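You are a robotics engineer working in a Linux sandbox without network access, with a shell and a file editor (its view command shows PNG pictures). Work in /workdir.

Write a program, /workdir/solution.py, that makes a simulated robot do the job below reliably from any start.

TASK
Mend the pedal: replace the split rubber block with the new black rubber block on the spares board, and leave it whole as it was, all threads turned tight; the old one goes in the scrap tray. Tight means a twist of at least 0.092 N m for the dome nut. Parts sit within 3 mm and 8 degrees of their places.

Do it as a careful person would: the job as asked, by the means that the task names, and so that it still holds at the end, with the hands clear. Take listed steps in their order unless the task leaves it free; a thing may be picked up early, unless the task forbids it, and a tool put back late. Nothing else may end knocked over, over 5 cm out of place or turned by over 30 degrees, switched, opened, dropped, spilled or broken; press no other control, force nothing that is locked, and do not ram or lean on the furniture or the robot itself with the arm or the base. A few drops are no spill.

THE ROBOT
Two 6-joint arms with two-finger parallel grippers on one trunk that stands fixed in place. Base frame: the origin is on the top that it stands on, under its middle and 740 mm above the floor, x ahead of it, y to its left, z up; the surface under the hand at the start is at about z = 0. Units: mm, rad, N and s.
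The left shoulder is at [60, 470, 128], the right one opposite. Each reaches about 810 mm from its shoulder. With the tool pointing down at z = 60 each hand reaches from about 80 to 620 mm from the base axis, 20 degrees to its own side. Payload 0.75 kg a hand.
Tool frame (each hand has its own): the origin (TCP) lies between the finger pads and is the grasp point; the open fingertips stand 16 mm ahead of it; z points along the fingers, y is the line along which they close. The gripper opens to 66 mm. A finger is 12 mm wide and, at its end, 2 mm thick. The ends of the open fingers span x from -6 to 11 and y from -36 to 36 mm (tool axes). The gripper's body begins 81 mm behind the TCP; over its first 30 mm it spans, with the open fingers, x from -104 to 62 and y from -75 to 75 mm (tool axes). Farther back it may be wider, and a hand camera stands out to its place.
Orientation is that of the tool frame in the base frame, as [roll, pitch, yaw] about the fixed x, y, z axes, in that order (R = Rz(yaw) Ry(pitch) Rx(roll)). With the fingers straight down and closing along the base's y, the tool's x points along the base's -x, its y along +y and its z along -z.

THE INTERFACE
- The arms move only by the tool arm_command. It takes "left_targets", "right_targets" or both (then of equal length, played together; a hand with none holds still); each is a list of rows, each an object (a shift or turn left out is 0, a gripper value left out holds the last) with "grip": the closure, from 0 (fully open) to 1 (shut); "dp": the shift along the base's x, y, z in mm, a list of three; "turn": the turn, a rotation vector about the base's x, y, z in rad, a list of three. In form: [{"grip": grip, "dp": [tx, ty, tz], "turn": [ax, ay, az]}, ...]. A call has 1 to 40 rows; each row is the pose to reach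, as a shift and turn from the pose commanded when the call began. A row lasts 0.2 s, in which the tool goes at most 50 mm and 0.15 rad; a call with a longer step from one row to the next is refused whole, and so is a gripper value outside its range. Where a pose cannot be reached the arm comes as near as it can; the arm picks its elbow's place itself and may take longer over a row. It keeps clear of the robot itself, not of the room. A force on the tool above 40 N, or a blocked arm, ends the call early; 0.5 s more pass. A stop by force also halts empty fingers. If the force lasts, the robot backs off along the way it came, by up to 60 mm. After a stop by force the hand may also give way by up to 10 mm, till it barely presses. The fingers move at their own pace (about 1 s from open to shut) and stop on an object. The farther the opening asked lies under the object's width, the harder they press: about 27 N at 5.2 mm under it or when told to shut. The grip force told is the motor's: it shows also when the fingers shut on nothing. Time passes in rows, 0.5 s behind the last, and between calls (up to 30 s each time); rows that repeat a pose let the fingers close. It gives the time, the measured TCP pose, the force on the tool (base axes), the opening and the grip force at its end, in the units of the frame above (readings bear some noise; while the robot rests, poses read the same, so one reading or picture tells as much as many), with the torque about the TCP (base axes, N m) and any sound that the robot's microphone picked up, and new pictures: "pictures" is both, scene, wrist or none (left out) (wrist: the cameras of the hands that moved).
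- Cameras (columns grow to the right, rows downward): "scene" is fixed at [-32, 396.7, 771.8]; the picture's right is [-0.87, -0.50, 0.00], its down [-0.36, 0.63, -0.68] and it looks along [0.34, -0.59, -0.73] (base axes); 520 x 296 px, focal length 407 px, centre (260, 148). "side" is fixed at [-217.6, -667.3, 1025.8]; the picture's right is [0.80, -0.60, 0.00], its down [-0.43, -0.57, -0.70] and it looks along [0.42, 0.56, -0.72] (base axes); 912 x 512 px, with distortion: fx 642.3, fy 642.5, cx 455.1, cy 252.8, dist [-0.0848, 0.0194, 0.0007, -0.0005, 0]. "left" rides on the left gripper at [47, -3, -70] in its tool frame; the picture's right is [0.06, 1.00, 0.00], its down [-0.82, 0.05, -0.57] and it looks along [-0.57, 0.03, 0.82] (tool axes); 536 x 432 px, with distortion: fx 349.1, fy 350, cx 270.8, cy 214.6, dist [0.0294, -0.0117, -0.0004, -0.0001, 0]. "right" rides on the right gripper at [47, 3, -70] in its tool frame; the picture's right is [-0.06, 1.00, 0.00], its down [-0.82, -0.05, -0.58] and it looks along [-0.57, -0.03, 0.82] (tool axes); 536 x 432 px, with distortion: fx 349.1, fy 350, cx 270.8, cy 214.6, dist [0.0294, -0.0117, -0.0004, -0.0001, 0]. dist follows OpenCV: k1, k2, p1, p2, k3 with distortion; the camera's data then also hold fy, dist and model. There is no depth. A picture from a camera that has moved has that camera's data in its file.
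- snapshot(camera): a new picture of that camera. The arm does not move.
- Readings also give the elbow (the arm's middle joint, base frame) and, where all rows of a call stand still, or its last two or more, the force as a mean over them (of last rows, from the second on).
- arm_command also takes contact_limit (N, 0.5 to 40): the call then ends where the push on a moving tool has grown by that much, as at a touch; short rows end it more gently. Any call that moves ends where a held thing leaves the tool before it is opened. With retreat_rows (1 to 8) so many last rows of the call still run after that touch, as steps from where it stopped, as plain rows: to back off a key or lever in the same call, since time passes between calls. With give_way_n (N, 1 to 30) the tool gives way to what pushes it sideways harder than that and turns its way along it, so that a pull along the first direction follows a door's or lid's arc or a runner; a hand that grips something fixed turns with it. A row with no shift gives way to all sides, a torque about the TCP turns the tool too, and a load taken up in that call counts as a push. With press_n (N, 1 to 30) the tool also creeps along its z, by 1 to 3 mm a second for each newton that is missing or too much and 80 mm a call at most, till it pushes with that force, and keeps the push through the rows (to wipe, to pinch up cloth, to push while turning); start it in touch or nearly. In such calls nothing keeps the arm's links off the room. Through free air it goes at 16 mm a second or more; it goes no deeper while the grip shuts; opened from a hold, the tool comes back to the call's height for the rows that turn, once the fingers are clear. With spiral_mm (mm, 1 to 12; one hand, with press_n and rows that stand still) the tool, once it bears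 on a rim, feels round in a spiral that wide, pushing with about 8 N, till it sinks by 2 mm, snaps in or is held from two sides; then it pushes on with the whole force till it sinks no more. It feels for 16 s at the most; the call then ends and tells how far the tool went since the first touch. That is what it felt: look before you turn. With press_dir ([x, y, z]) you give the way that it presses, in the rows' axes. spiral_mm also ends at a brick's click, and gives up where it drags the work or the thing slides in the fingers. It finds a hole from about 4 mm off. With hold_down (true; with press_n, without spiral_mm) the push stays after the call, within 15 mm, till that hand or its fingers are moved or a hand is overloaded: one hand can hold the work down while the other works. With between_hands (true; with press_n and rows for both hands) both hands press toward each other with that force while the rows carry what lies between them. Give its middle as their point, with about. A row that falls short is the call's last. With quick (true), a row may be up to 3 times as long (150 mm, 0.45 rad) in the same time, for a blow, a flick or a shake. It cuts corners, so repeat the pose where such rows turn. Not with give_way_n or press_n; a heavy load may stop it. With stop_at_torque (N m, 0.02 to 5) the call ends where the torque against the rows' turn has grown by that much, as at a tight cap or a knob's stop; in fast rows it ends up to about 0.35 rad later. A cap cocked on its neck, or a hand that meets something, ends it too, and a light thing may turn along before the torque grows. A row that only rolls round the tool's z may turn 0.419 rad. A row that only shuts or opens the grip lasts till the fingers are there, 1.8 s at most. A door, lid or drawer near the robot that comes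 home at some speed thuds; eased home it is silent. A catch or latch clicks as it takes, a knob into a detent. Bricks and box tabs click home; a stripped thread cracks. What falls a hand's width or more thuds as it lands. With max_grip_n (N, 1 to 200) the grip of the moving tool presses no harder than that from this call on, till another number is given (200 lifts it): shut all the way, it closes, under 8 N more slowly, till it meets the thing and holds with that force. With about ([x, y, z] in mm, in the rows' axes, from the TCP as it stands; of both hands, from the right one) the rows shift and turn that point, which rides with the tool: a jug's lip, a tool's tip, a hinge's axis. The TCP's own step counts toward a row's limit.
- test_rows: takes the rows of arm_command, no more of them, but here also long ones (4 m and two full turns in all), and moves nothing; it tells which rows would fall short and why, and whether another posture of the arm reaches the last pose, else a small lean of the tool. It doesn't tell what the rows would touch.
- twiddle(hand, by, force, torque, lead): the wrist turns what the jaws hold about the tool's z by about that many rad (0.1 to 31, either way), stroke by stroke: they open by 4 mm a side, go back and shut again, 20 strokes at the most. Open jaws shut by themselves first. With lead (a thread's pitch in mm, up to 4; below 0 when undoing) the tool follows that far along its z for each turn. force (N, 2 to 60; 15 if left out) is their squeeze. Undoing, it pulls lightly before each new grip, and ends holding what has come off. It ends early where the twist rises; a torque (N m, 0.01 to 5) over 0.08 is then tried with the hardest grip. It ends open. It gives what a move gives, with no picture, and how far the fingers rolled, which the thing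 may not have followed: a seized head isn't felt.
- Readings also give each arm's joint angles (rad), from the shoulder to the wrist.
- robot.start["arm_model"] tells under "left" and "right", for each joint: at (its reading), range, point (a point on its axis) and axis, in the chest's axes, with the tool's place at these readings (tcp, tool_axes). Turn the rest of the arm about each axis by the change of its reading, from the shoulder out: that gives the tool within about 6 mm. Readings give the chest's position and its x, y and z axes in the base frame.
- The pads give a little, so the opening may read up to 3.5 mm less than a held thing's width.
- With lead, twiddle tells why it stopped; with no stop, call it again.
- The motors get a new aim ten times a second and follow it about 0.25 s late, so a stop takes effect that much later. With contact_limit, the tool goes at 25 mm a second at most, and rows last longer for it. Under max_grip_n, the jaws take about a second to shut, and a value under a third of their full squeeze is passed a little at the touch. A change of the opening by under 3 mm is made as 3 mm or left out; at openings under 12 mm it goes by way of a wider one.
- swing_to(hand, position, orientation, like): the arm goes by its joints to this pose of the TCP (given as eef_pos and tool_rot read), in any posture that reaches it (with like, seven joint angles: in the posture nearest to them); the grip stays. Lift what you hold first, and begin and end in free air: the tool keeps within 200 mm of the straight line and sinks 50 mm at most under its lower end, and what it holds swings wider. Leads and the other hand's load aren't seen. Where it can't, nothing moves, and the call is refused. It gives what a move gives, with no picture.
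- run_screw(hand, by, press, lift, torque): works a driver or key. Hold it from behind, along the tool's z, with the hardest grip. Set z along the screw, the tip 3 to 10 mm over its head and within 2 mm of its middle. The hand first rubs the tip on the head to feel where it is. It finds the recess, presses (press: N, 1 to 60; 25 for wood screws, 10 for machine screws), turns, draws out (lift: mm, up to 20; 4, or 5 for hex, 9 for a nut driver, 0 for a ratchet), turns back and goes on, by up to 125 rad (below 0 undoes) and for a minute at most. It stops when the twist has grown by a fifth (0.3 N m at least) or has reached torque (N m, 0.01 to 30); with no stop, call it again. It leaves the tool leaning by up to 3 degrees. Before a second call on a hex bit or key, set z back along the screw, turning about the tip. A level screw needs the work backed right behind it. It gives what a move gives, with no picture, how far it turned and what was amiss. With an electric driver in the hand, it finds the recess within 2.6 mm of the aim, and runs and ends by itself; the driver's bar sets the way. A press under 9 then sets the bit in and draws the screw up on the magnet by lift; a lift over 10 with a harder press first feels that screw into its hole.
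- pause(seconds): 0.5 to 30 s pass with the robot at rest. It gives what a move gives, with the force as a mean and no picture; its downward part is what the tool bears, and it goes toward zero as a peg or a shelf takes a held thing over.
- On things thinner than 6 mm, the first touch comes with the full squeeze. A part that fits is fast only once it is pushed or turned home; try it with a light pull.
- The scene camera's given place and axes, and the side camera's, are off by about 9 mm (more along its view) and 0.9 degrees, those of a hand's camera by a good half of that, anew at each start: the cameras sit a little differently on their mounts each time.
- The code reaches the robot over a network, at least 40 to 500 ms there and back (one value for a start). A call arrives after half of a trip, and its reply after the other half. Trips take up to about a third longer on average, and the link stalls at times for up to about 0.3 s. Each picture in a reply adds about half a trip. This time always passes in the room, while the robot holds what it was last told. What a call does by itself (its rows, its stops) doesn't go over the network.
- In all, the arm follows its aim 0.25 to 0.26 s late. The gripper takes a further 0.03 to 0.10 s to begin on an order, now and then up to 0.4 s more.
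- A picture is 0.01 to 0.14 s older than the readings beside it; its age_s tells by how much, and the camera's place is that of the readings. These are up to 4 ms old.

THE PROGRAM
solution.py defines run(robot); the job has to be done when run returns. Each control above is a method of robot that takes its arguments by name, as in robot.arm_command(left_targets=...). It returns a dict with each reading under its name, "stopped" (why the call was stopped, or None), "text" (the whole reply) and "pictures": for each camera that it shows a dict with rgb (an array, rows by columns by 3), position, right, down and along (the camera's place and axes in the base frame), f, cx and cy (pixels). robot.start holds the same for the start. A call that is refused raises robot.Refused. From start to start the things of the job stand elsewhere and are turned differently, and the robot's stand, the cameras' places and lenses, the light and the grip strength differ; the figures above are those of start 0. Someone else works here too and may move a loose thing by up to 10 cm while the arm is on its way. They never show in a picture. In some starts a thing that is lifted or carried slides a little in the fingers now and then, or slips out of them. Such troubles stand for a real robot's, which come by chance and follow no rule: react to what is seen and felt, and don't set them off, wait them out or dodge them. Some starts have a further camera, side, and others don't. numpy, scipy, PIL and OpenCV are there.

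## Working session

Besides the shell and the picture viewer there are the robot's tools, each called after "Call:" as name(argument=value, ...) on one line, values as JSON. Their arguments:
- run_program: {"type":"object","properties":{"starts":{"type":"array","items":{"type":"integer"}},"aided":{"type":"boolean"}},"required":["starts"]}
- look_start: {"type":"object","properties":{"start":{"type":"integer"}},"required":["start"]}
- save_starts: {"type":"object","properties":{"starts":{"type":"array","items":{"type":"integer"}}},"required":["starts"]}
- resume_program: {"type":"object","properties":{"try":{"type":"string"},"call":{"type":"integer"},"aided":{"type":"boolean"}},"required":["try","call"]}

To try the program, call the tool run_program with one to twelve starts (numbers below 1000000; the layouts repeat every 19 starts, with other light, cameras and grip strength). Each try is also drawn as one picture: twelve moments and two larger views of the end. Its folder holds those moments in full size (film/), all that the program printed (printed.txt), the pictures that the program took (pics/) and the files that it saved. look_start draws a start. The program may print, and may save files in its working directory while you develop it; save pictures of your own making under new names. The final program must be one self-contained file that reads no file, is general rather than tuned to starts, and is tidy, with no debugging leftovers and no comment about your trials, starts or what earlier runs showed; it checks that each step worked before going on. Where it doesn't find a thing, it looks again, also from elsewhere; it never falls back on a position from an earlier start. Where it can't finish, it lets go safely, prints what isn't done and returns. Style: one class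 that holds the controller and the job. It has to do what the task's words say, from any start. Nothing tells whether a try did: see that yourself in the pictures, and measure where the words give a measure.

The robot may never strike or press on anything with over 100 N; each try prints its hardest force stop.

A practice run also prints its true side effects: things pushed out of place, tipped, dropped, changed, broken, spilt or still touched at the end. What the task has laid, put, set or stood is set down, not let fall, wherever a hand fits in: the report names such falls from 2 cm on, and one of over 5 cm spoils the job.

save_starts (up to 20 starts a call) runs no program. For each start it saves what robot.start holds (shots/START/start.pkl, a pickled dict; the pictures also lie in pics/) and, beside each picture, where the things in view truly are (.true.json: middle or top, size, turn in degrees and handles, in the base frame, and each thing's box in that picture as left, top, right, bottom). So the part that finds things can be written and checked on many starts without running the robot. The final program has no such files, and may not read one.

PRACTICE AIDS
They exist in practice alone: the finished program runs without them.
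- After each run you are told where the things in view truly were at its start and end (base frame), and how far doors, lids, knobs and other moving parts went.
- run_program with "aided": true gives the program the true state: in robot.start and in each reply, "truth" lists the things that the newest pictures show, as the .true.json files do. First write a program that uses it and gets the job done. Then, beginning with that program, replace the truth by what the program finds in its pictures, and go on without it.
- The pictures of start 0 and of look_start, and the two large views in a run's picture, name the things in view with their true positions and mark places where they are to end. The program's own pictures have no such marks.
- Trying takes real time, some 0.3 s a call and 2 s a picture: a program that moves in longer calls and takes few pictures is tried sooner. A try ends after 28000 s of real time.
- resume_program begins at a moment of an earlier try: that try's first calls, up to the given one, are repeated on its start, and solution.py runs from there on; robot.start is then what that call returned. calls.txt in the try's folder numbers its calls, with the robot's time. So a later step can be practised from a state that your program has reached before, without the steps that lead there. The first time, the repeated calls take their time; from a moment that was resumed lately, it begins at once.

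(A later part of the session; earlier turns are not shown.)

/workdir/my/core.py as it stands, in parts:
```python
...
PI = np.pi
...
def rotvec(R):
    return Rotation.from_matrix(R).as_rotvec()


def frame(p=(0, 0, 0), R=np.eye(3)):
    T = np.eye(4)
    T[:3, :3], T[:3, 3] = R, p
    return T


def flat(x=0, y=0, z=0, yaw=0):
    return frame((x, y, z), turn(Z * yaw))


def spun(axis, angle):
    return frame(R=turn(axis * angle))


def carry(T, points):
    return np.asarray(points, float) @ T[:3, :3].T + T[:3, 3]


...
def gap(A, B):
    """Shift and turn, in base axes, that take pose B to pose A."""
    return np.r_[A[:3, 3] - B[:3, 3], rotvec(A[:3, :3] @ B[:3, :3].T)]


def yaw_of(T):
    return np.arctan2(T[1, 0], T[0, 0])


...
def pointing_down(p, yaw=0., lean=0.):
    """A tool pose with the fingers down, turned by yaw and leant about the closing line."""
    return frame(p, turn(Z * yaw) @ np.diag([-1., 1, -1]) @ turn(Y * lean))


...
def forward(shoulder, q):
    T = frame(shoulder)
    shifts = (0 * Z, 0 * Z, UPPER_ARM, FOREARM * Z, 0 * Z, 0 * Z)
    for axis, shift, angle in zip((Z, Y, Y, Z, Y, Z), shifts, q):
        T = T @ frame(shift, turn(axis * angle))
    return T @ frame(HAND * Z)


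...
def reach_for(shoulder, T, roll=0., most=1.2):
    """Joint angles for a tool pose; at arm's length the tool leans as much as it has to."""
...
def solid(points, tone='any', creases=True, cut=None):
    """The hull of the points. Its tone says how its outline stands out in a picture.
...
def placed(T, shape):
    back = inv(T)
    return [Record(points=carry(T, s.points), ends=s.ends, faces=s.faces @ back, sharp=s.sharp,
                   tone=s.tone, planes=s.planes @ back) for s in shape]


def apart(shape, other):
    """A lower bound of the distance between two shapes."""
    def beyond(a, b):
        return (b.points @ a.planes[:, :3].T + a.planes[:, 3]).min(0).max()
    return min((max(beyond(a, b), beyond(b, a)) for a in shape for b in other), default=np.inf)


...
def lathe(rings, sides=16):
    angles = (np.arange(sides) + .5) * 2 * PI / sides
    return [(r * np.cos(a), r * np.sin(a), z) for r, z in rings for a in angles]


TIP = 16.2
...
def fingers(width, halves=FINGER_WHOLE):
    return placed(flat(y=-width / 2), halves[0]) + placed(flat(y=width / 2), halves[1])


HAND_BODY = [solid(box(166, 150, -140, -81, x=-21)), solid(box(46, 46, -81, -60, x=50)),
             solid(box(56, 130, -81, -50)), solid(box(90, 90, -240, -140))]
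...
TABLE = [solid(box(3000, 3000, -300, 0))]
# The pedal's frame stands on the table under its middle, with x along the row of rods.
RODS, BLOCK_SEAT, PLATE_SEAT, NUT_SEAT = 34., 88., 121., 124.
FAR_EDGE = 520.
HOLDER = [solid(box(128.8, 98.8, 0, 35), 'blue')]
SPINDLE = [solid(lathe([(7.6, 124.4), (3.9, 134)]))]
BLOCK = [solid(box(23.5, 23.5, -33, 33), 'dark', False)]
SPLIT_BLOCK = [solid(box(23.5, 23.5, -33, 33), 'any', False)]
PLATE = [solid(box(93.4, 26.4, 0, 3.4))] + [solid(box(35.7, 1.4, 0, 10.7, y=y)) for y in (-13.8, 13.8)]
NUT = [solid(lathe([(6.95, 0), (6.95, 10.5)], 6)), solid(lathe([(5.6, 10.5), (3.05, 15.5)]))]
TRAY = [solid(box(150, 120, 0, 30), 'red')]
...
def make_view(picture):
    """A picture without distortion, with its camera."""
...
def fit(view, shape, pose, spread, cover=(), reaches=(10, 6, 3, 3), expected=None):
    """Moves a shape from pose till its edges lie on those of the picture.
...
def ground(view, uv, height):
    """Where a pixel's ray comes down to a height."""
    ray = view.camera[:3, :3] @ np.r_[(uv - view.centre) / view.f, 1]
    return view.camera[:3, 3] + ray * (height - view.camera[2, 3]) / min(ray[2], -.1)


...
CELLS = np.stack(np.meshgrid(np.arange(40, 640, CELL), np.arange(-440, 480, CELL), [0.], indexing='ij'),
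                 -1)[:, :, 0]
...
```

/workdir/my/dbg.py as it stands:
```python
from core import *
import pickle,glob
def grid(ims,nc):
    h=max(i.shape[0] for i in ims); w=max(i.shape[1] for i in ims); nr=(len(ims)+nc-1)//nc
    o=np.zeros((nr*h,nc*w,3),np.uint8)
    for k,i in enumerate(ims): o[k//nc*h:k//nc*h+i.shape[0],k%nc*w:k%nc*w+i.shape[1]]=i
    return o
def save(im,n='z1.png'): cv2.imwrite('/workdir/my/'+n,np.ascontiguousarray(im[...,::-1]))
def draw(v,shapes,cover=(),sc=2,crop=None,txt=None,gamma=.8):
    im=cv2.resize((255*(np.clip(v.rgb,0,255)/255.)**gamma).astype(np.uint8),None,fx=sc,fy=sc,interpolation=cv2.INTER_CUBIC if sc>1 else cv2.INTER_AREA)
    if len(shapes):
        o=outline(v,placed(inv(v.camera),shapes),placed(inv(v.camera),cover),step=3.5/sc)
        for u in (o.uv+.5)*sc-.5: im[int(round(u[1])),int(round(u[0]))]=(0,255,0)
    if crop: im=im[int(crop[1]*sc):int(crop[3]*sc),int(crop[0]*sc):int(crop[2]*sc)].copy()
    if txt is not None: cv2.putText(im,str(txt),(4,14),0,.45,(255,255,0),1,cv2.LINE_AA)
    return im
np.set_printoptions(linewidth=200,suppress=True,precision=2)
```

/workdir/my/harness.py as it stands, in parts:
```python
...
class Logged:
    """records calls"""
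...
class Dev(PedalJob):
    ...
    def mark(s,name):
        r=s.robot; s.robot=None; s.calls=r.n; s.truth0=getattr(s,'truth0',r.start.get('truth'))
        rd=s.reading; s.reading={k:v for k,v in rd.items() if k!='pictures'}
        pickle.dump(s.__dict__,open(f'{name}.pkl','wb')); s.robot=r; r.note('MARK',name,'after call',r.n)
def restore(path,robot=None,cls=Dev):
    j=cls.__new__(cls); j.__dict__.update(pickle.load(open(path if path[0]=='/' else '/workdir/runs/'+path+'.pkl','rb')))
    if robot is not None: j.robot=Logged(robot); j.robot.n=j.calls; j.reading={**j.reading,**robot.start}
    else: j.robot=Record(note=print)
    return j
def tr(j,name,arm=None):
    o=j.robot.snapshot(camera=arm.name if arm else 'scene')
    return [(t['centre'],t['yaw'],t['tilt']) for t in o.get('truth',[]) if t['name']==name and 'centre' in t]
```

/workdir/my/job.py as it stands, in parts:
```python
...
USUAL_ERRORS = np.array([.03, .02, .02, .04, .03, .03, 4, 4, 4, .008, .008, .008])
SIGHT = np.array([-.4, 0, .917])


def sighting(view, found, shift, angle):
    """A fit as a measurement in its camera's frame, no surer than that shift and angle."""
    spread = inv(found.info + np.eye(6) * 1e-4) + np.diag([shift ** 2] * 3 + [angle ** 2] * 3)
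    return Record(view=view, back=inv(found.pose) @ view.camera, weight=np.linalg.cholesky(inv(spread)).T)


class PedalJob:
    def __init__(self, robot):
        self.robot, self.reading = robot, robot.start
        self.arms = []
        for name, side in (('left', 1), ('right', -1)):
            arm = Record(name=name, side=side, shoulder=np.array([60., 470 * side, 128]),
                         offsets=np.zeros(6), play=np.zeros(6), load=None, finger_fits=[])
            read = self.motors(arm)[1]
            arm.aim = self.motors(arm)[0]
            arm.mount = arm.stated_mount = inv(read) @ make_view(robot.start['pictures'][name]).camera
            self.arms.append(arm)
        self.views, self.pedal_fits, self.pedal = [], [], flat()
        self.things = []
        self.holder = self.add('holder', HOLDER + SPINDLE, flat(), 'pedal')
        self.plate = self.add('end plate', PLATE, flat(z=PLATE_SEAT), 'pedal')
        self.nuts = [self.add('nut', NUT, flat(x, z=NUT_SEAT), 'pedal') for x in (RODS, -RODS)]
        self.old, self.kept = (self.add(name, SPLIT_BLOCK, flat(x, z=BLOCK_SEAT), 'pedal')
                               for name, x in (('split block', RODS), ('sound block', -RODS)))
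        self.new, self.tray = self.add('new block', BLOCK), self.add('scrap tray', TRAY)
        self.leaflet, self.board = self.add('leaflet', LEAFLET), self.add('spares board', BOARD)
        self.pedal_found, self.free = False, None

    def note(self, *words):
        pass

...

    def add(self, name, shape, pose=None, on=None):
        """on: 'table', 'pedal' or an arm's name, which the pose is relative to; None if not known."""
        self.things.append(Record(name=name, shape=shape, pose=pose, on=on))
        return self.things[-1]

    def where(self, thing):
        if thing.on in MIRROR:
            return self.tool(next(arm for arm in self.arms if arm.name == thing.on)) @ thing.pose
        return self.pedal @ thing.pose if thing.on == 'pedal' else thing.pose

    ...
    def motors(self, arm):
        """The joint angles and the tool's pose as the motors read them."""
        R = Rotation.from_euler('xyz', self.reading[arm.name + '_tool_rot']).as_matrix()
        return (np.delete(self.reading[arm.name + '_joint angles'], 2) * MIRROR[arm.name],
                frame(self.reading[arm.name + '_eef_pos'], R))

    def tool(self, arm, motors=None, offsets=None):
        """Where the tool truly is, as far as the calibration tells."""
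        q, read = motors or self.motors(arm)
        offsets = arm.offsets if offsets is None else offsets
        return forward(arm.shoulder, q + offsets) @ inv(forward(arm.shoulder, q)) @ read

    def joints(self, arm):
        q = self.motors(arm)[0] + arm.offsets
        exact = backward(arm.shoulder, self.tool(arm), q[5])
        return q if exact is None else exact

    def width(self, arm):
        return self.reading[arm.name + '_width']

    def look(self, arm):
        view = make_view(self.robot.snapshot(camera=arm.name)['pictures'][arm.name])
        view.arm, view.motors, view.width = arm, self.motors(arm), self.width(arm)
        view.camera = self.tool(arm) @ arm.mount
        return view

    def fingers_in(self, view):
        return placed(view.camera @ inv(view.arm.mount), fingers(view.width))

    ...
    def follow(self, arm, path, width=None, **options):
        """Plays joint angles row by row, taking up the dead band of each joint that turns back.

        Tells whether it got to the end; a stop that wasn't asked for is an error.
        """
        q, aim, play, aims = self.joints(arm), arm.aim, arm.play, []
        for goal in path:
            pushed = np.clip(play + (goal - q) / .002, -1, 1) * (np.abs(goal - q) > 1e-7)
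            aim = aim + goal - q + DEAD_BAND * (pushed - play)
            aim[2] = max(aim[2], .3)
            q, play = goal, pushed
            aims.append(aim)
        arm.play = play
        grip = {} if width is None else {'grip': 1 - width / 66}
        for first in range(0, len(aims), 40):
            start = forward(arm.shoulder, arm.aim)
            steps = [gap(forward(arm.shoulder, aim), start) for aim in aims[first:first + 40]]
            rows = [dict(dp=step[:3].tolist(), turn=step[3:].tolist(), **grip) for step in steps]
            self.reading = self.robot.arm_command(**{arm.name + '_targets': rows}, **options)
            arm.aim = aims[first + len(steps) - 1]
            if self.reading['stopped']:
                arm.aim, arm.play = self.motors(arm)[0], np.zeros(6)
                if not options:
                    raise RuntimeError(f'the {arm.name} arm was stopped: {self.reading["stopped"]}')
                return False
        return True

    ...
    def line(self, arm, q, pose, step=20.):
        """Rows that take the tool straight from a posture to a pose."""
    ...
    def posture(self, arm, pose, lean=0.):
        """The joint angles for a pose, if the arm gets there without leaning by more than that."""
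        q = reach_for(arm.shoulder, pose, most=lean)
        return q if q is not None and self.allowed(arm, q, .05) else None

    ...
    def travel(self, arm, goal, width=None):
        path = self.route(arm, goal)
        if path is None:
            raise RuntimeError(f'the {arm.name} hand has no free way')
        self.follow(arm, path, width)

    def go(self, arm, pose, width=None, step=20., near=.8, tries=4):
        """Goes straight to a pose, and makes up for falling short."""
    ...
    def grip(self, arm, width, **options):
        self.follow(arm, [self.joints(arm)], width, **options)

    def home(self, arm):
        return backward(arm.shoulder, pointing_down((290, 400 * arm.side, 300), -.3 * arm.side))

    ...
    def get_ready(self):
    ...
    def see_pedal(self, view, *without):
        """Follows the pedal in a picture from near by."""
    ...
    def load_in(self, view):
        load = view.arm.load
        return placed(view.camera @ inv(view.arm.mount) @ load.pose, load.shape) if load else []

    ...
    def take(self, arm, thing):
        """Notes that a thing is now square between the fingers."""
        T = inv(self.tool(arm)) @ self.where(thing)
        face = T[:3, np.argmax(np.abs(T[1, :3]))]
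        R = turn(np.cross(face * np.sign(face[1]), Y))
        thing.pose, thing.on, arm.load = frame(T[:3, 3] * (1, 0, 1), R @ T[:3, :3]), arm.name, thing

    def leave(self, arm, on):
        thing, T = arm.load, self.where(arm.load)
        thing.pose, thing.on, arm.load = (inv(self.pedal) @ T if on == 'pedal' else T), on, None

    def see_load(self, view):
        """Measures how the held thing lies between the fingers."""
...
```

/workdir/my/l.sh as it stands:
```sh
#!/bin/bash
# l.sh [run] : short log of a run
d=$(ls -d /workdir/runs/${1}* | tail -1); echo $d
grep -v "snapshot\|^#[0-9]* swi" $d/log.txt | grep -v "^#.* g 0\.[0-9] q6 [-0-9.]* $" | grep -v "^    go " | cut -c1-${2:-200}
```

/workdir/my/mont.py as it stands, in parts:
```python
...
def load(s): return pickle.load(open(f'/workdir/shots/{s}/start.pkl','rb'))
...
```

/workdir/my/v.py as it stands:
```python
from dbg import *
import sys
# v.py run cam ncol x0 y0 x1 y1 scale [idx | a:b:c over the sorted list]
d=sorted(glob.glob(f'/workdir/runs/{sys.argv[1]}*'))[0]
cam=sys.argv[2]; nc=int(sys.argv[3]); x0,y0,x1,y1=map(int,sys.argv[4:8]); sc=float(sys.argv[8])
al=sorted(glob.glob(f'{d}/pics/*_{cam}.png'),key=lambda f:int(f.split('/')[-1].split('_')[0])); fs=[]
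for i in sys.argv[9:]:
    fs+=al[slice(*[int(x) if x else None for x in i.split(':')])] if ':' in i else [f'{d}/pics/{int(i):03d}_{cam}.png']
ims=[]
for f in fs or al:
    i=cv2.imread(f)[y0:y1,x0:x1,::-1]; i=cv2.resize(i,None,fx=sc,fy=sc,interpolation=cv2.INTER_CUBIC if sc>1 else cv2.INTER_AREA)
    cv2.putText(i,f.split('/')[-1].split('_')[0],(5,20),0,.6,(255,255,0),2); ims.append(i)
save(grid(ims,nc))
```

Call:
resume_program(try="008_start4", call=54, aided=true)

```text
start 4: the program ran to its end; ended at 250 s after 83 calls; force stops 0; side effects: pd nut0 is still touched; picture: runs/012_start4/film.png
truly, at the start (base frame, mm): pedal holder middle [243.0, 34.0, 67.0], turned -91.0 degrees; black rubber block middle [243.0, 68.0, 88.0], turned -91.0 degrees; black rubber block middle [364.0, 129.0, 33.0], turned 45.0 degrees; pedal end plate middle [243.0, 34.0, 126.0], turned -91.0 degrees; dome nut middle [243.0, 68.0, 132.0], turned -91.0 degrees; dome nut middle [242.0, 0.0, 132.0], turned -91.0 degrees; split rubber block middle [242.0, 0.0, 88.0], turned -91.0 degrees; scrap tray top [290.0, -138.0, 4.0], turned -80.0 degrees; scrap tray middle [290.0, -138.0, 15.0], turned -80.0 degrees; spares board middle [243.0, 216.0, 16.0], turned -83.0 degrees; pedal leaflet middle [538.0, -8.0, 133.0], turned -82.0 degrees; folded orange t-shirt middle [359.0, 457.0, 31.0], turned -89.0 degrees; folded orange t-shirt middle [368.0, 462.0, 10.0], turned -91.0 degrees
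truly, at the end (base frame, mm): pedal holder middle [243.0, 34.0, 67.0], turned -91.0 degrees; black rubber block middle [243.0, 68.0, 88.0], turned -91.0 degrees; black rubber block middle [364.0, 129.0, 33.0], turned 45.0 degrees; pedal end plate middle [243.0, 34.0, 126.0], turned -90.0 degrees; dome nut middle [213.0, 86.0, 154.0], turned 128.0 degrees; dome nut middle [243.0, 0.0, 132.0], turned -90.0 degrees; split rubber block middle [243.0, 0.0, 88.0], turned -90.0 degrees; scrap tray top [290.0, -138.0, 4.0], turned -80.0 degrees; spares board middle [243.0, 216.0, 16.0], turned -83.0 degrees; folded blue shorts middle [361.0, -460.0, 24.0], turned -89.0 degrees; scrap tray middle [290.0, -138.0, 15.0], turned -80.0 degrees; folded blue shorts middle [367.0, -454.0, 8.0], turned -91.0 degrees; pedal leaflet middle [538.0, -8.0, 133.0], turned -82.0 degrees; folded orange t-shirt middle [359.0, 457.0, 31.0], turned -89.0 degrees; orange t-shirt middle [634.0, -355.0, 35.0], its own corners (two of the hem, then the upper outer ends) [[553.0, -350.0, 2.0], [629.0, -332.0, 1.0], [650.0, -453.0, 1.0], [573.0, -282.0, 3.0]], the middle of its top edge [726.0, -407.0, 2.0], 17% lying open; folded orange t-shirt middle [368.0, 462.0, 10.0], turned -91.0 degrees
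```

```bash
cd /workdir; my/l.sh 012 250 | grep -v "r1 "; cd my; python3 v.py 012 left 3 120 100 420 400 1.5 -6:
```

```text
/workdir/runs/012_start4
    pedal 0.52 564 [-0.14  0.11 -0.18  0.11 -0.11 -0.23]
    pedal 0.49 592 [-0.25 -0.25 -0.02 -0.03  0.04  0.06]
    pedal 0.54 590 [-0.14  0.69 -0.15  0.03 -0.08 -0.08]
#72 arm l r13  t 162.7 p [240.8, 65.0, 147.5] F [-0.4, -2.4, -1.2] Tz -0.01 w 10.8 g 32.1 q6 2.824 
    0 0.77 up [-1.45 -1.91  1.03] lag [ -1. -22.  -9.   1.  -0. -15.] ([243.0, 68.0, 132.0], -172.0, 0) [([243.0, 34.0, 67.0], -91.0, 0)]
    off [ 0.28 -1.56  2.35]
#79 arm l r14  t 173.5 p [240.5, 67.2, 146.4] F [0.3, 1.8, 3.4] Tz -0.04 w 10.8 g 32.3 q6 2.824 
    1 1.61 up [0.3  0.28 1.02] lag [  0. -18.  -7.  -2.  -1. -15.] ([243.0, 68.0, 133.0], 128.0, 0) [([243.0, 34.0, 67.0], -91.0, 0)]
    off [-0.21 -0.14  0.44]
#85 arm l r14  t 183.7 p [240.7, 67.0, 147.6] F [-1.5, 1.5, 0.1] Tz -0.02 w 10.8 g 32.1 q6 2.831 
    2 2.44 up [0.23 0.21 0.71] lag [  0. -16.  -5.  -2.  -3. -11.] ([243.0, 68.0, 134.0], 68.0, 0) [([243.0, 34.0, 67.0], -91.0, 0)]
    off [ 0.68 -0.55  0.5 ]
#91 arm l r14  t 193.7 p [240.8, 66.3, 148.5] F [-1.4, 0.4, 1.1] Tz 0.01 w 10.8 g 31.9 q6 2.831 
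    3 3.28 up [-0.59 -0.19  0.69] lag [  0. -16.  -4.   0.  -1.  -9.] ([243.0, 68.0, 135.0], 8.0, 0) [([243.0, 34.0, 67.0], -91.0, 0)]
    off [ 1.38 -0.97  0.47]
#100 arm l r14  t 205.4 p [240.6, 66.3, 147.9] F [0.2, -0.3, 3.7] Tz -0.02 w 10.8 g 31.6 q6 2.824 
    4 4.11 up [-0.63 -0.22  0.88] lag [ -1. -22.  -3.  -2.  -2. -13.] ([243.0, 68.0, 136.0], -52.0, 0) [([243.0, 34.0, 67.0], -91.0, 0)]
    off [ 0.08 -1.05 -1.47]
#107 arm l r14  t 216.2 p [240.6, 67.5, 149.0] F [-1.5, 0.5, 0.4] Tz -0.03 w 11.2 g 32.0 q6 2.827 
    5 4.94 up [0.61 0.5  0.89] lag [ -0. -21.  -6.  -1.  -0. -12.] ([243.0, 68.0, 137.0], -112.0, 0) [([243.0, 34.0, 67.0], -91.0, 0)]
    off [ 0.12  0.46 -0.38]
#113 arm l r14  t 226.2 p [240.5, 66.8, 150.1] F [0.6, -0.5, 2.3] Tz -0.04 w 10.8 g 31.6 q6 2.831 
    6 5.78 up [ 0.12 -0.3   0.69] lag [ -0. -19.  -5.  -1.  -0. -10.] ([243.0, 68.0, 137.0], -172.0, 0) [([243.0, 34.0, 67.0], -91.0, 0)]
#116 arm l r11 {'contact_limit': 8} t 227.9 p [240.5, 66.9, 150.4] F [0.5, -0.4, 4.4] Tz -0.02 w 10.8 g 31.8 q6 2.838 stopped in row 3 (left hand): the force on the tool changed by as much as was asked; the commanded pose now lies on the row's line, 
    held [-0.01  0.1   0.3 ] ([243.0, 68.0, 137.0], -172.0, 0)
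    off [ 1.8  -1.18 -7.61]
#125 arm l r14  t 241.3 p [244.0, 64.6, 155.6] F [3.1, -2.5, 8.8] Tz -0.03 w 10.8 g 31.7 q6 2.794 
    7 6.61 up [ 3.47 -2.16  4.26] lag [ -7.  10.  -7.   2.  27. -17.] ([246.0, 65.0, 141.0], 128.0, 2) [([243.0, 34.0, 67.0], -91.0, 0)]
#128 arm l r11 {'contact_limit': 8} t 244.8 p [241.0, 65.5, 169.2] F [-0.3, 0.2, -3.7] Tz -0.01 w 10.8 g 31.9 q6 2.812 
    load 0.59 72 [-0.05  0.03  0.87 -0.02 -1.08 -0.  ]
    pedal 0.56 319 [ 0.25  0.   -0.36 -0.36  0.35  0.14]
#130 arm l r2  t 246.0 p [241.4, 64.5, 193.4] F [0.5, -0.7, -1.2] Tz 0.0 w 10.8 g 32.0 q6 2.819 
    load 0.56 74 [-0.01  0.01  0.02 -0.02 -0.11  0.02]
    pedal 0.59 286 [ 0.24 -1.58  0.96  0.52 -0.11  0.19]
MARK off after call 131
#132 arm l r2  t 247.3 p [235.9, 88.8, 186.3] F [2.9, -3.5, 0.6] Tz 0.01 w 10.8 g 31.8 q6 2.801 
    load 0.6 74 [ 0.06 -0.01 -0.2  -0.01 -0.45 -0.  ]
    pedal 0.72 173 [ 0.23  0.43  0.42 -0.25  0.27 -0.32]
#134 arm l r2  t 248.6 p [211.2, 85.1, 187.0] F [2.3, -4.1, 0.0] Tz 0.03 w 10.8 g 31.9 q6 2.854 
    load 0.63 72 [-0.25  0.03  0.59 -0.01  0.65  0.03]
    pedal 0.73 221 [-0.21  0.29 -0.25  0.16  0.08 -0.06]
#136 arm l r2  t 249.9 p [210.2, 85.3, 168.5] F [0.8, -0.3, 2.1] Tz 0.01 w 10.8 g 32.1 q6 2.861 
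    load 0.64 71 [-0.35  0.03  0.75 -0.01  0.39  0.01]
    pedal 0.75 257 [-0.3  -0.18 -0.12 -0.14 -0.07 -0.01]
```

View /workdir/my/z1.png

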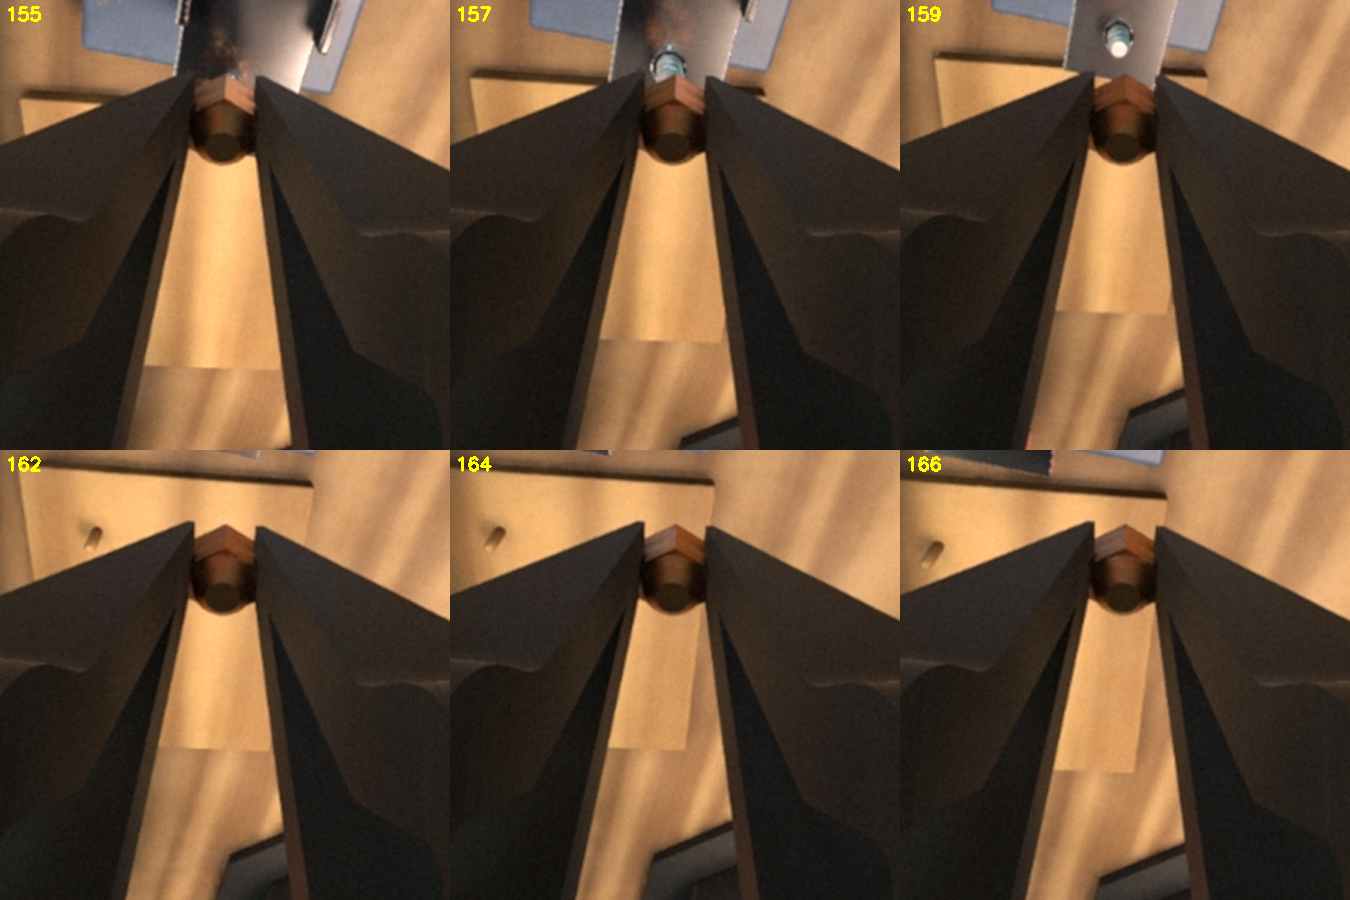

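```bash
cd /workdir; grep "^#116" runs/012_start4/log.txt; sed -n '/^#116/,/^#125/p' runs/012_start4/log.txt | cut -c1-150; cd my; python3 v.py 012 left 2 220 80 320 180 6 157 159
```

```text
#116 arm l r11 {'contact_limit': 8} t 227.9 p [240.5, 66.9, 150.4] F [0.5, -0.4, 4.4] Tz -0.02 w 10.8 g 31.8 q6 2.838 stopped in row 3 (left hand): the force on the tool changed by as much as was asked; the commanded pose now lies on the row's line, as far along as the tool got
#116 arm l r11 {'contact_limit': 8} t 227.9 p [240.5, 66.9, 150.4] F [0.5, -0.4, 4.4] Tz -0.02 w 10.8 g 31.8 q6 2.838 stopped in row 3 (left hand): th
#117 snapshot {'camera': 'left'} 
    held [-0.01  0.1   0.3 ] ([243.0, 68.0, 137.0], -172.0, 0)
#118 arm l r1  t 229.0 p [240.5, 66.9, 150.3] F [-0.9, 1.9, 8.8] Tz 0.02 w 10.8 g 32.1 q6 2.834 
#119 arm l r1  t 230.3 p [241.1, 65.9, 150.1] F [0.5, -1.1, 0.1] Tz 0.01 w 21.0 g 0.1 q6 2.833 
#120 arm l r14  t 233.7 p [242.3, 66.0, 142.6] F [2.0, -4.0, 2.1] Tz -0.01 w 21.0 g 0.0 q6 -2.368 
    off [ 1.8  -1.18 -7.61]
#121 arm l r1  t 234.8 p [239.4, 67.7, 154.9] F [1.6, -3.4, 0.9] Tz 0.01 w 21.0 g 0.0 q6 -2.405 
    go [ 1.16 -0.66 -4.35  0.67  0.14  0.31] lag [ 19. -27.  11. -43.  -2.  30.]
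#122 arm l r1  t 235.6 p [240.5, 68.2, 151.6] F [-1.1, 4.1, -0.9] Tz -0.02 w 21.0 g 0.0 q6 -2.403 
    go [ 0.07 -1.16 -1.09  0.19  0.04  0.08] lag [ 19.  12.  -8. -36.   7.  19.]
#123 arm l r1  t 236.5 p [241.1, 67.7, 150.6] F [-0.9, 4.5, -1.4] Tz -0.02 w 21.0 g 0.2 q6 -2.396 
    go [-0.54 -0.67 -0.11 -0.1  -0.07 -0.32] lag [ 15.  14.  -9. -37.   4.  23.]
#124 arm l r1  t 237.8 p [240.3, 66.8, 151.0] F [0.1, -0.5, 0.4] Tz 0.03 w 10.8 g 32.4 q6 -2.398 
#125 arm l r14  t 241.3 p [244.0, 64.6, 155.6] F [3.1, -2.5, 8.8] Tz -0.03 w 10.8 g 31.7 q6 2.794 
```

View /workdir/my/z1.png

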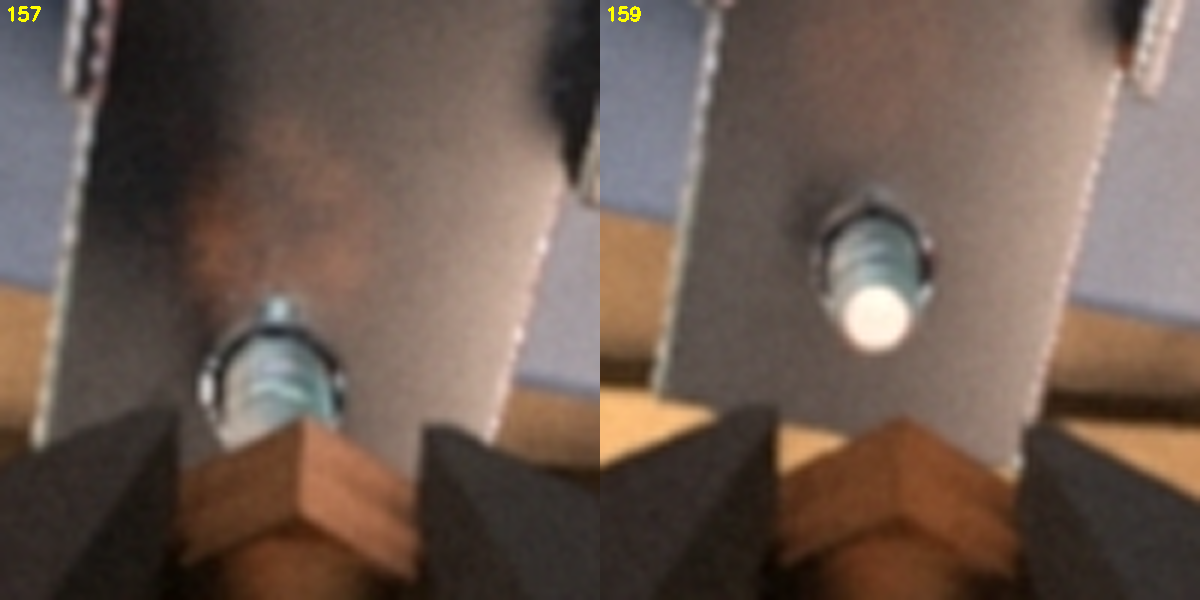

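```bash
cd /workdir/my; cat > x3.py <<'E'
from harness import *
import json
j=restore('012_start4/off')
a=j.arms[0]
pic=json.load(open('../runs/012_start4/pics/159_left.json')); print({k:v for k,v in pic.items() if k in('position','f')})
pic['rgb']=cv2.imread('../runs/012_start4/pics/159_left.png')[...,::-1].copy()
v=make_view(pic); v.camera=j.tool(a)@a.mount
for name,uv in (('hole',(220+(875-600)/6-.5,80+265/6-.5)),('top',(220+(875-600)/6-.5,80+318/6-.5))):
    for z in (124.4,131,132,133,134,135):
        print(name,z,carry(inv(j.pedal),ground(v,np.array(uv),z+j.pedal[2,3])))
print(j.pedal, j.nuts[1].pose)
E
python3 x3.py; cat t9.py | head -60
```

```text
{'position': [254.0, 21.4, 266.0], 'f': 349.1}
hole 124.4 [-34.45  -0.06 124.24]
hole 131 [-32.26   0.46 130.85]
hole 132 [-31.93   0.54 131.85]
hole 133 [-31.6    0.62 132.85]
hole 134 [-31.27   0.7  133.86]
hole 135 [-30.94   0.77 134.86]
top 124.4 [-38.11  -0.8  124.22]
top 131 [-35.76  -0.25 130.83]
top 132 [-35.4   -0.16 131.84]
top 133 [-35.04  -0.08 132.84]
top 134 [-34.68   0.01 133.84]
top 135 [-34.33   0.09 134.84]
[[ -0.02   1.     0.   238.5 ]
 [ -1.    -0.02  -0.    33.56]
 [ -0.    -0.     1.     0.26]
 [  0.     0.     0.     1.  ]] [[ 0.   -1.    0.02 -0.21]
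 [-1.   -0.   -0.    0.05]
 [ 0.   -0.02 -1.   20.08]
 [ 0.    0.    0.    1.  ]]
from harness import *
from kin import truth
def rep(s,j):
    T=truth(s); g=lambda n:([(t['centre'][:2],t['yaw']) for t in T if t['name']==n]+[None])[0]
    f=lambda P,x=0: None if P is None else (carry(P,(x,0,0))[:2].round(),round(np.degrees(yaw_of(P))-90*(x>0)))
    print(s,'leaflet',f(j.leaflet.pose,96),g('pedal leaflet'),'board',f(j.board.pose),g('spares board'))
j=restore('007_start4/ready'); j.pedal_found=True; j.leaflet.shape=LEAFLET; j.leaflet.on=None; j.board=j.add('b',BOARD); t=time.time(); j.map_table(); print(time.time()-t); rep(4,j); j.find_split_block(); print(np.degrees(yaw_of(j.pedal)))
for s in (0,2,5,7,9,10,11,15,16,18):
    o=pickle.load(open(f'/tmp/j{s}.pkl','rb')); j=Dev(Record(start=pickle.load(open(f'/workdir/shots/{s}/start.pkl','rb')),note=print))
    j.views=[v for k,v in enumerate(o.views) if k%5!=4]; j.pedal=j.candidates(j.views,j.pedal_shape(),[flat()])[0]; j.pedal_found=True; j.map_table(); rep(s,j)
```

```bash
cd /workdir/my; python3 - <<'E'
s=open('core.py').read()
s=s.replace('''NUT = [solid(lathe([(6.95, 0), (6.95, 10.5)], 6)), solid(lathe([(5.6, 10.5), (3.05, 15.5)]))]''',
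'''NUT = placed(spun(Z, PI / 6), [solid(lathe([(6.95, 0), (6.95, 10.5)], 6)),
                               solid(lathe([(5.6, 10.5), (3.05, 15.5)]))])''')
s=s.replace("RODS, BLOCK_SEAT, PLATE_SEAT, NUT_SEAT = 34., 88., 121., 124.","RODS, BLOCK_SEAT, PLATE_SEAT, NUT_SEAT, ROD_TOP = 34., 88., 121., 124., 134.")
s=s.replace('''BLOCK = [solid''','''ROD_PAIR = [solid(lathe([(3, 55), (3, ROD_TOP - .8), (2.3, ROD_TOP)]) + X * x, cut=55) for x in (RODS, -RODS)]
BLOCK = [solid''',1)
open('core.py','w').write(s)
s=open('job.py').read()
s=s.replace('''SIGHT = np.array([-.4, 0, .917])
''','''SIGHT = np.array([-.4, 0, .917])
HEX, PITCH = PI / 3, 1.

# How a part is held, in its own frame: the fingers close along y, on a width of `across`, and their tips
# pass the point at height `pinch` by `depth`. Its foot lies at height `foot`; `twins` turn it into itself.
NUT_HOLD = Record(across=12, opening=22, pinch=6., depth=3., foot=0.,
                  twins=[spun(Z, k * HEX) for k in range(6)])
PLATE_HOLD = Record(across=29, opening=44, pinch=6.5, depth=3.5, foot=0., twins=[flat(), spun(Z, PI)])
BLOCK_HOLD = Record(across=24, opening=40, pinch=18., depth=10., foot=-33.,
                    twins=[spun(Z, k * PI / 2) @ spun(X, end) for k in range(4) for end in (0, PI)])


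class Trouble(Exception):
    """A step did not work; it may be tried again."""
'''.replace('''

class Trouble(Exception):
    """A step did not work; it may be tried again."""
''',''))
old=s[s.index("        self.holder = self.add("):s.index("        self.leaflet, self.board = ")]
s=s.replace(old,'''        self.holder = self.add('holder', HOLDER + SPINDLE + ROD_PAIR, flat(), 'pedal')
        self.plate = self.add('end plate', PLATE, flat(z=PLATE_SEAT), 'pedal', PLATE_HOLD)
        self.nuts = [self.add('dome nut', NUT, flat(x, 0, NUT_SEAT, PI / 2), 'pedal', NUT_HOLD)
                     for x in (RODS, -RODS)]
        self.old, self.kept = (self.add(name, SPLIT_BLOCK, flat(x, z=BLOCK_SEAT), 'pedal', BLOCK_HOLD)
                               for name, x in (('split block', RODS), ('sound block', -RODS)))
        self.new, self.tray = self.add('new block', BLOCK, hold=BLOCK_HOLD), self.add('scrap tray', TRAY)
''')
s=s.replace("def add(self, name, shape, pose=None, on=None):","def add(self, name, shape, pose=None, on=None, hold=None):")
s=s.replace("Record(name=name, shape=shape, pose=pose, on=on)","Record(name=name, shape=shape, pose=pose, on=on, hold=hold)")
s=s.replace('''            if self.reading['stopped']:
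                arm.aim, arm.play = self.motors(arm)[0], np.zeros(6)
                if not options:
                    raise RuntimeError(f'the {arm.name} arm was stopped: {self.reading["stopped"]}')
                return False
''','''            stopped = self.reading['stopped']
            if stopped and 'the measured one' in stopped:
                arm.aim, arm.play = self.motors(arm)[0], np.zeros(6)
            if stopped and not options:
                raise RuntimeError(f'the {arm.name} arm was stopped: {stopped}')
            if stopped:
                return False
''')
s+='''
    def see(self, view, thing):
        """Follows a thing in a picture from near by."""
        if thing.on == 'pedal':
            return self.see_pedal(view)
        level = frame(thing.pose[:3, 3])
        inside = inv(level) @ thing.pose
        cover = self.fingers_in(view) + self.load_in(view) + self.scene(thing, self.board)
        found = fit(view, placed(inside, thing.shape), level, (8, 8, 1, .005, .005, .15), cover, (20, 12, 6, 3, 3))
        self.note('see', thing.name, round(found.score, 2), int(found.length), gap(found.pose, level) * (1, 1, 1, 57, 57, 57))
        thing.pose = found.pose @ inside
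        return found

    def strain(self, arm, pose, lift, lean=.01):
        """How awkward it is for an arm to be at a pose and to rise from it; infinite if it cannot."""
        postures = [self.posture(arm, flat(z=z) @ pose, lean) for z in (0, lift)]
        if any(q is None for q in postures):
            return np.inf
        return 2 * (1 + pose[2, 2]) + sum(.002 * q[5] ** 2 + max(0, .9 - q[2]) ** 2 for q in postures)

    def clear(self, pose, thing):
        """Whether the open hand has room round a thing at that pose."""
        scene = self.scene(thing) + TABLE
        return (apart(placed(pose, HAND_BODY), scene) > 12
                and apart(placed(pose, fingers(thing.hold.opening)), scene) > 1.5)

    def best_goal(self, arm, thing, held, place):
        """The easiest of a place's poses for a thing held like that, and its strain; or None."""
        base = self.where(place.base) if place.base else flat()
        tools = [base @ goal @ inv(held) for goal in place.goals]
        strains = place.costs + np.array([self.strain(arm, tool, place.entry + 12, place.lean) for tool in tools])
        for k in np.argsort(strains)[:min(40, np.isfinite(strains).sum())]:
            if self.clear(tools[k], thing):
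                return strains[k], place.goals[k]
        return None

    def best_grasp(self, thing, place):
        """The arm, and the tool's pose on the thing, that best take it to a place; or None."""
        hold, there, choices = thing.hold, self.where(thing), []
        lift = ROD_TOP + 12 - there[2, 3] - hold.foot if thing.on == 'pedal' else 25
        leans = (0, .2, .4, .6, .75) if abs(there[2, 2]) > .7 else (.87, .95, 1.05)
        for arm, lean, sign, depth in itertools.product(self.arms, leans, (1, -1), (hold.depth, hold.depth / 3)):
            grasp = pointing_down(Z * hold.pinch, 0, lean * sign) @ flat(z=depth - TIP)
            for twin in hold.twins if lean <= place.steepest else ():
                tool = there @ twin @ grasp
                if tool[2, 2] < -.7 and abs(tool[2, 1]) < .55:
                    choices.append((self.strain(arm, tool, lift, place.lean) + 1 - depth / hold.depth, arm, twin, grasp))
        best = np.inf, None
        for strain, arm, twin, grasp in sorted(choices, key=lambda choice: choice[0]):
            if strain < best[0] - .05 and self.clear(there @ twin @ grasp, thing):
                goal = self.best_goal(arm, thing, inv(grasp), place)
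                if goal and strain + goal[0] < best[0]:
                    best = strain + goal[0], (arm, twin, grasp)
        return best[1]

    def use(self, arm):
        """Gets the other arm out of the way."""
        for other in self.arms:
            if other is not arm and norm(self.joints(other) - self.home(other)) > .2:
                self.travel(other, self.home(other))

    def come_to(self, arm, thing, target):
        """Brings the open fingers round a thing, looking on the way. target() is the tool's pose there."""
        self.use(arm)
        self.travel(arm, reach_for(arm.shoulder, target() @ flat(z=-50)), thing.hold.opening)
        for back in (50, 25):
            self.go(arm, target() @ flat(z=-back), near=2, tries=2)
            self.see(self.look(arm), thing)
        self.go(arm, target(), step=8)

    def close_on(self, arm, thing):
        self.grip(arm, 0)
        if not -3.6 < self.width(arm) - thing.hold.across < 2.5:
            raise RuntimeError(f'the fingers missed the {thing.name}')

    def pick(self, arm, thing, grasp):
        self.come_to(arm, thing, lambda: self.where(thing) @ grasp)
        self.see(self.look(arm), thing)
        self.close_on(arm, thing)
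        lift = ROD_TOP + 12 - self.where(thing)[2, 3] - thing.hold.foot if thing.on == 'pedal' else 25
        self.take(arm, thing)
        self.follow(arm, self.line(arm, self.joints(arm), flat(z=lift) @ self.tool(arm), 6))

    def lower(self, arm, pose, step=2.):
        """Lowers the held thing toward a pose, and tells by how much it stays above."""
        self.follow(arm, self.line(arm, self.joints(arm), pose @ inv(arm.load.pose), step))
        off = gap(self.where(arm.load), pose)
        self.note('lower', off * (1, 1, 1, 57, 57, 57), self.reading[arm.name + '_wrist_force'])
        return off[2]

    def hover(self, arm, place, goal):
        """Brings the held thing just over its goal, looking on the way. Gives the goal in the base frame."""
        def there():
            return self.where(place.base) @ goal if place.base else goal

        def tool(height):
            return flat(z=place.entry + height) @ there() @ inv(arm.load.pose)

        self.use(arm)
        self.travel(arm, reach_for(arm.shoulder, tool(22)))
        for height, near in ((22, 2), (5, .7), (5, .7)):
            self.go(arm, tool(height), near=near, step=8)
            view = self.look(arm)
            self.see_load(view)
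            if place.base:
                self.see(view, place.base)
            off = gap(self.tool(arm), tool(5))
            self.note('hover', off * (1, 1, 1, 57, 57, 57))
            if norm(off[:2]) < (.7 if place.entry else 4) and height == 5:
                break
        return there()

    def let_go(self, arm, on):
        opening = arm.load.hold.opening
        self.leave(arm, on)
        self.grip(arm, opening)

    def withdraw(self, arm):
        self.follow(arm, self.line(arm, self.joints(arm), self.tool(arm) @ flat(z=-35), 8))

    def put(self, arm, place):
        thing = arm.load
        best = self.best_goal(arm, thing, thing.pose, place)
        if best is None:
            raise RuntimeError(f'the {thing.name} cannot be taken to its place')
        goal = self.hover(arm, place, best[1])
        if place.entry > 8:
            self.lower(arm, flat(z=place.entry - 6) @ goal)
            self.lower(arm, flat(z=4) @ goal, 5)
        self.lower(arm, flat(z=-3) @ goal)
        self.let_go(arm, 'pedal' if place.base is self.holder else 'table')
        self.withdraw(arm)
        self.see(self.look(arm), thing)

    def bring(self, thing, place):
        choice = self.best_grasp(thing, place)
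        if choice is None:
            raise RuntimeError(f'no way to take the {thing.name} to its place')
        arm, twin, grasp = choice
        thing.pose = thing.pose @ twin
        self.note('grasp', thing.name, arm.name, rotvec((grasp @ spun(Y, PI))[:3, :3]), grasp[:3, 3])
        self.pick(arm, thing, grasp)
        self.put(arm, place)

    # ------------------------------------------------------------ places

    def free_place(self, thing):
        """Spots of bare table, the better the roomier and the nearer to the pedal."""
        radius = norm(thing.shape[0].points[:, :2], axis=1).max()
        spots, free = CELLS[::5, ::5].reshape(-1, 3), self.free[::5, ::5].ravel()
        spots, free = spots[free > radius + 10], free[free > radius + 10]
        scene = self.scene(thing)
        room = np.min([(spots @ s.planes[:, :3].T + s.planes[:, 3] + 3 * s.planes[:, 2]).max(1) for s in scene
                       if s.points[:, 2].min() < 20], axis=0)
        room = np.minimum(room - 15, free) - radius
        costs = norm(spots - self.pedal[:3, 3], axis=1) / 500 - np.minimum(room, 45) / 100
        best = [k for k in np.argsort(costs) if room[k] > 10][:60]
        yaws = np.arange(8) * PI / 4
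        return Record(base=None, goals=[flat(*spots[k][:2], -thing.hold.foot, yaw) for k in best for yaw in yaws],
                      costs=np.repeat(costs[best] - costs.min(), len(yaws)), entry=0., lean=.08, steepest=1.1)

    def seat(self, thing, pose):
        """A thing's place on the pedal."""
        twins = [twin for twin in thing.hold.twins if twin[2, 2] > 0]
        return Record(base=self.holder, goals=[pose @ twin for twin in twins], costs=0., steepest=.8,
                      entry=ROD_TOP - pose[2, 3] - thing.hold.foot, lean=.08 if thing.shape is NUT else .01)

    # ------------------------------------------------------------ the nuts

    def wrench(self, arm, nut, roll):
        """The tool's pose on a nut that is on its rod, with the last joint at roll."""
        hold = nut.hold
        q = reach_for(arm.shoulder, pointing_down(carry(self.where(nut), Z * (hold.pinch - hold.depth + TIP))))
        T = forward(arm.shoulder, np.r_[q[:5], roll])
        return frame(carry(self.where(nut), Z * hold.pinch), T[:3, :3]) @ flat(z=hold.depth - TIP)

    def free_roll(self, arm, nut):
        """The widest range of the last joint in which the hand turns freely on a nut."""
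        rolls, scene = np.linspace(-2.85, 2.85, 39), self.scene(nut)
        free = [apart(placed(self.wrench(arm, nut, roll), HAND_BODY), scene) > 14 for roll in rolls]
        runs = [[roll for roll, _ in run] for clear, run in itertools.groupby(zip(rolls, free), lambda pair: pair[1])
                if clear]
        run = max(runs, key=len, default=[0.])
        return run[0], run[-1]

    def on_flats(self, arm, nut, limit):
        """The angle of the last joint, just inside a limit, at which the fingers face the nut's flats."""
        turned = yaw_of(inv(self.wrench(arm, nut, limit[0])) @ self.where(nut))
        way = np.sign(limit[1] - limit[0])
        return limit[0] + way * (way * turned % HEX)

    def arm_for(self, nut):
        pose = pointing_down(carry(self.where(nut), Z * (3 + TIP)))
        return min(self.arms, key=lambda arm: norm(pose[:3, 3] - arm.shoulder))

    def stroke(self, arm, nut, limits, step=.4, **options):
        """Grips a nut at one limit of the last joint and turns it to the other. Gives the turns made."""
        roll = self.on_flats(arm, nut, limits)
        self.follow(arm, self.roll(self.joints(arm), roll), nut.hold.opening)
        if norm(gap(self.wrench(arm, nut, roll), self.tool(arm))[:3]) > 1.5:
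            self.go(arm, self.wrench(arm, nut, roll), near=1.5, tries=3)
        self.close_on(arm, nut)
        q = self.joints(arm)
        self.follow(arm, self.roll(q, limits[1], step), **options)
        angle = q[5] - self.joints(arm)[5]
        nut.pose = nut.pose @ flat(z=angle / (2 * PI) * PITCH, yaw=angle)
        return abs(angle) / (2 * PI)

    def undo(self, nut):
        arm = self.arm_for(nut)
        limits = self.free_roll(arm, nut)[::-1]
        self.come_to(arm, nut, lambda: self.wrench(arm, nut, self.on_flats(arm, nut, limits)))
        while nut.pose[2, 3] < ROD_TOP + 2:
            self.stroke(arm, nut, limits)
            self.note('undo', nut.pose[2, 3], self.reading[arm.name + '_wrist_force'])
            if nut.pose[2, 3] > NUT_SEAT + 6.2:
                before = self.tool(arm)
                self.follow(arm, self.line(arm, self.joints(arm), flat(z=12) @ before, 3))
                self.note('pull', gap(self.tool(arm), before), self.reading[arm.name + '_wrist_force'])
                if self.tool(arm)[2, 3] - before[2, 3] > 9.5:
                    nut.pose = inv(self.pedal) @ self.tool(arm) @ inv(before) @ self.where(nut)
                    self.take(arm, nut)
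                    return arm
                self.follow(arm, self.line(arm, self.joints(arm), before, 3))
            self.grip(arm, nut.hold.opening)
        raise RuntimeError('a nut does not come off')
'''
open('job.py','w').write(s)
E
cd ..; cat > solution.py <<'E'
import sys; sys.path.insert(0,'/workdir/my')
from harness import *
def run(robot):
    j=Dev(Logged(robot)); j.get_ready(); j.mark('ready')
    for k,nut in enumerate(j.nuts):
        a=j.undo(nut); j.put(a,j.free_place(nut)); j.note(j.where(nut)[:3,3],tr(j,'dome nut',a)); j.mark(f'nut{k}')
    j.bring(j.plate,j.free_place(j.plate)); j.mark('plate')
E
```

```text
(no output)
```

Call:
run_program(starts=[4], aided=true)

```text
start 4: the program ran to its end; ended at 419 s after 209 calls; force stops 0; side effects: none; picture: runs/013_start4/film.png
truly, at the start (base frame, mm): pedal holder middle [243.0, 34.0, 67.0], turned -91.0 degrees; black rubber block middle [243.0, 68.0, 88.0], turned -91.0 degrees; black rubber block middle [364.0, 129.0, 33.0], turned 45.0 degrees; pedal end plate middle [243.0, 34.0, 126.0], turned -91.0 degrees; dome nut middle [243.0, 68.0, 132.0], turned -91.0 degrees; dome nut middle [242.0, 0.0, 132.0], turned -91.0 degrees; split rubber block middle [242.0, 0.0, 88.0], turned -91.0 degrees; scrap tray top [290.0, -138.0, 4.0], turned -80.0 degrees; scrap tray middle [290.0, -138.0, 15.0], turned -80.0 degrees; spares board middle [243.0, 216.0, 16.0], turned -83.0 degrees; pedal leaflet middle [538.0, -8.0, 133.0], turned -82.0 degrees; folded orange t-shirt middle [359.0, 457.0, 31.0], turned -89.0 degrees; folded orange t-shirt middle [368.0, 462.0, 10.0], turned -91.0 degrees
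truly, at the end (base frame, mm): pedal holder middle [243.0, 34.0, 67.0], turned -90.0 degrees; black rubber block middle [243.0, 68.0, 88.0], turned -90.0 degrees; black rubber block middle [364.0, 129.0, 33.0], turned 45.0 degrees; pedal end plate middle [125.0, -142.0, 6.0], turned -89.0 degrees; dome nut middle [123.0, 80.0, 8.0], turned -61.0 degrees; dome nut middle [365.0, 1.0, 8.0], turned 0.0 degrees; split rubber block middle [243.0, 0.0, 88.0], turned -90.0 degrees; scrap tray top [290.0, -138.0, 4.0], turned -80.0 degrees; scrap tray middle [290.0, -138.0, 15.0], turned -80.0 degrees; folded orange t-shirt middle [359.0, 457.0, 31.0], turned -89.0 degrees; folded orange t-shirt middle [368.0, 462.0, 10.0], turned -91.0 degrees; spares board middle [243.0, 216.0, 16.0], turned -83.0 degrees; folded blue shorts middle [361.0, -460.0, 24.0], turned -89.0 degrees; folded blue shorts middle [367.0, -454.0, 8.0], turned -91.0 degrees; pedal leaflet middle [538.0, -8.0, 133.0], turned -82.0 degrees; blue shorts middle [622.0, 417.0, 34.0], its own corners (two of the hem, then the upper outer ends) [[573.0, 425.0, 1.0], [580.0, 306.0, 1.0], [687.0, 295.0, 4.0], [713.0, 443.0, 3.0]], the middle of its top edge [642.0, 338.0, 1.0], 18% lying open
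```

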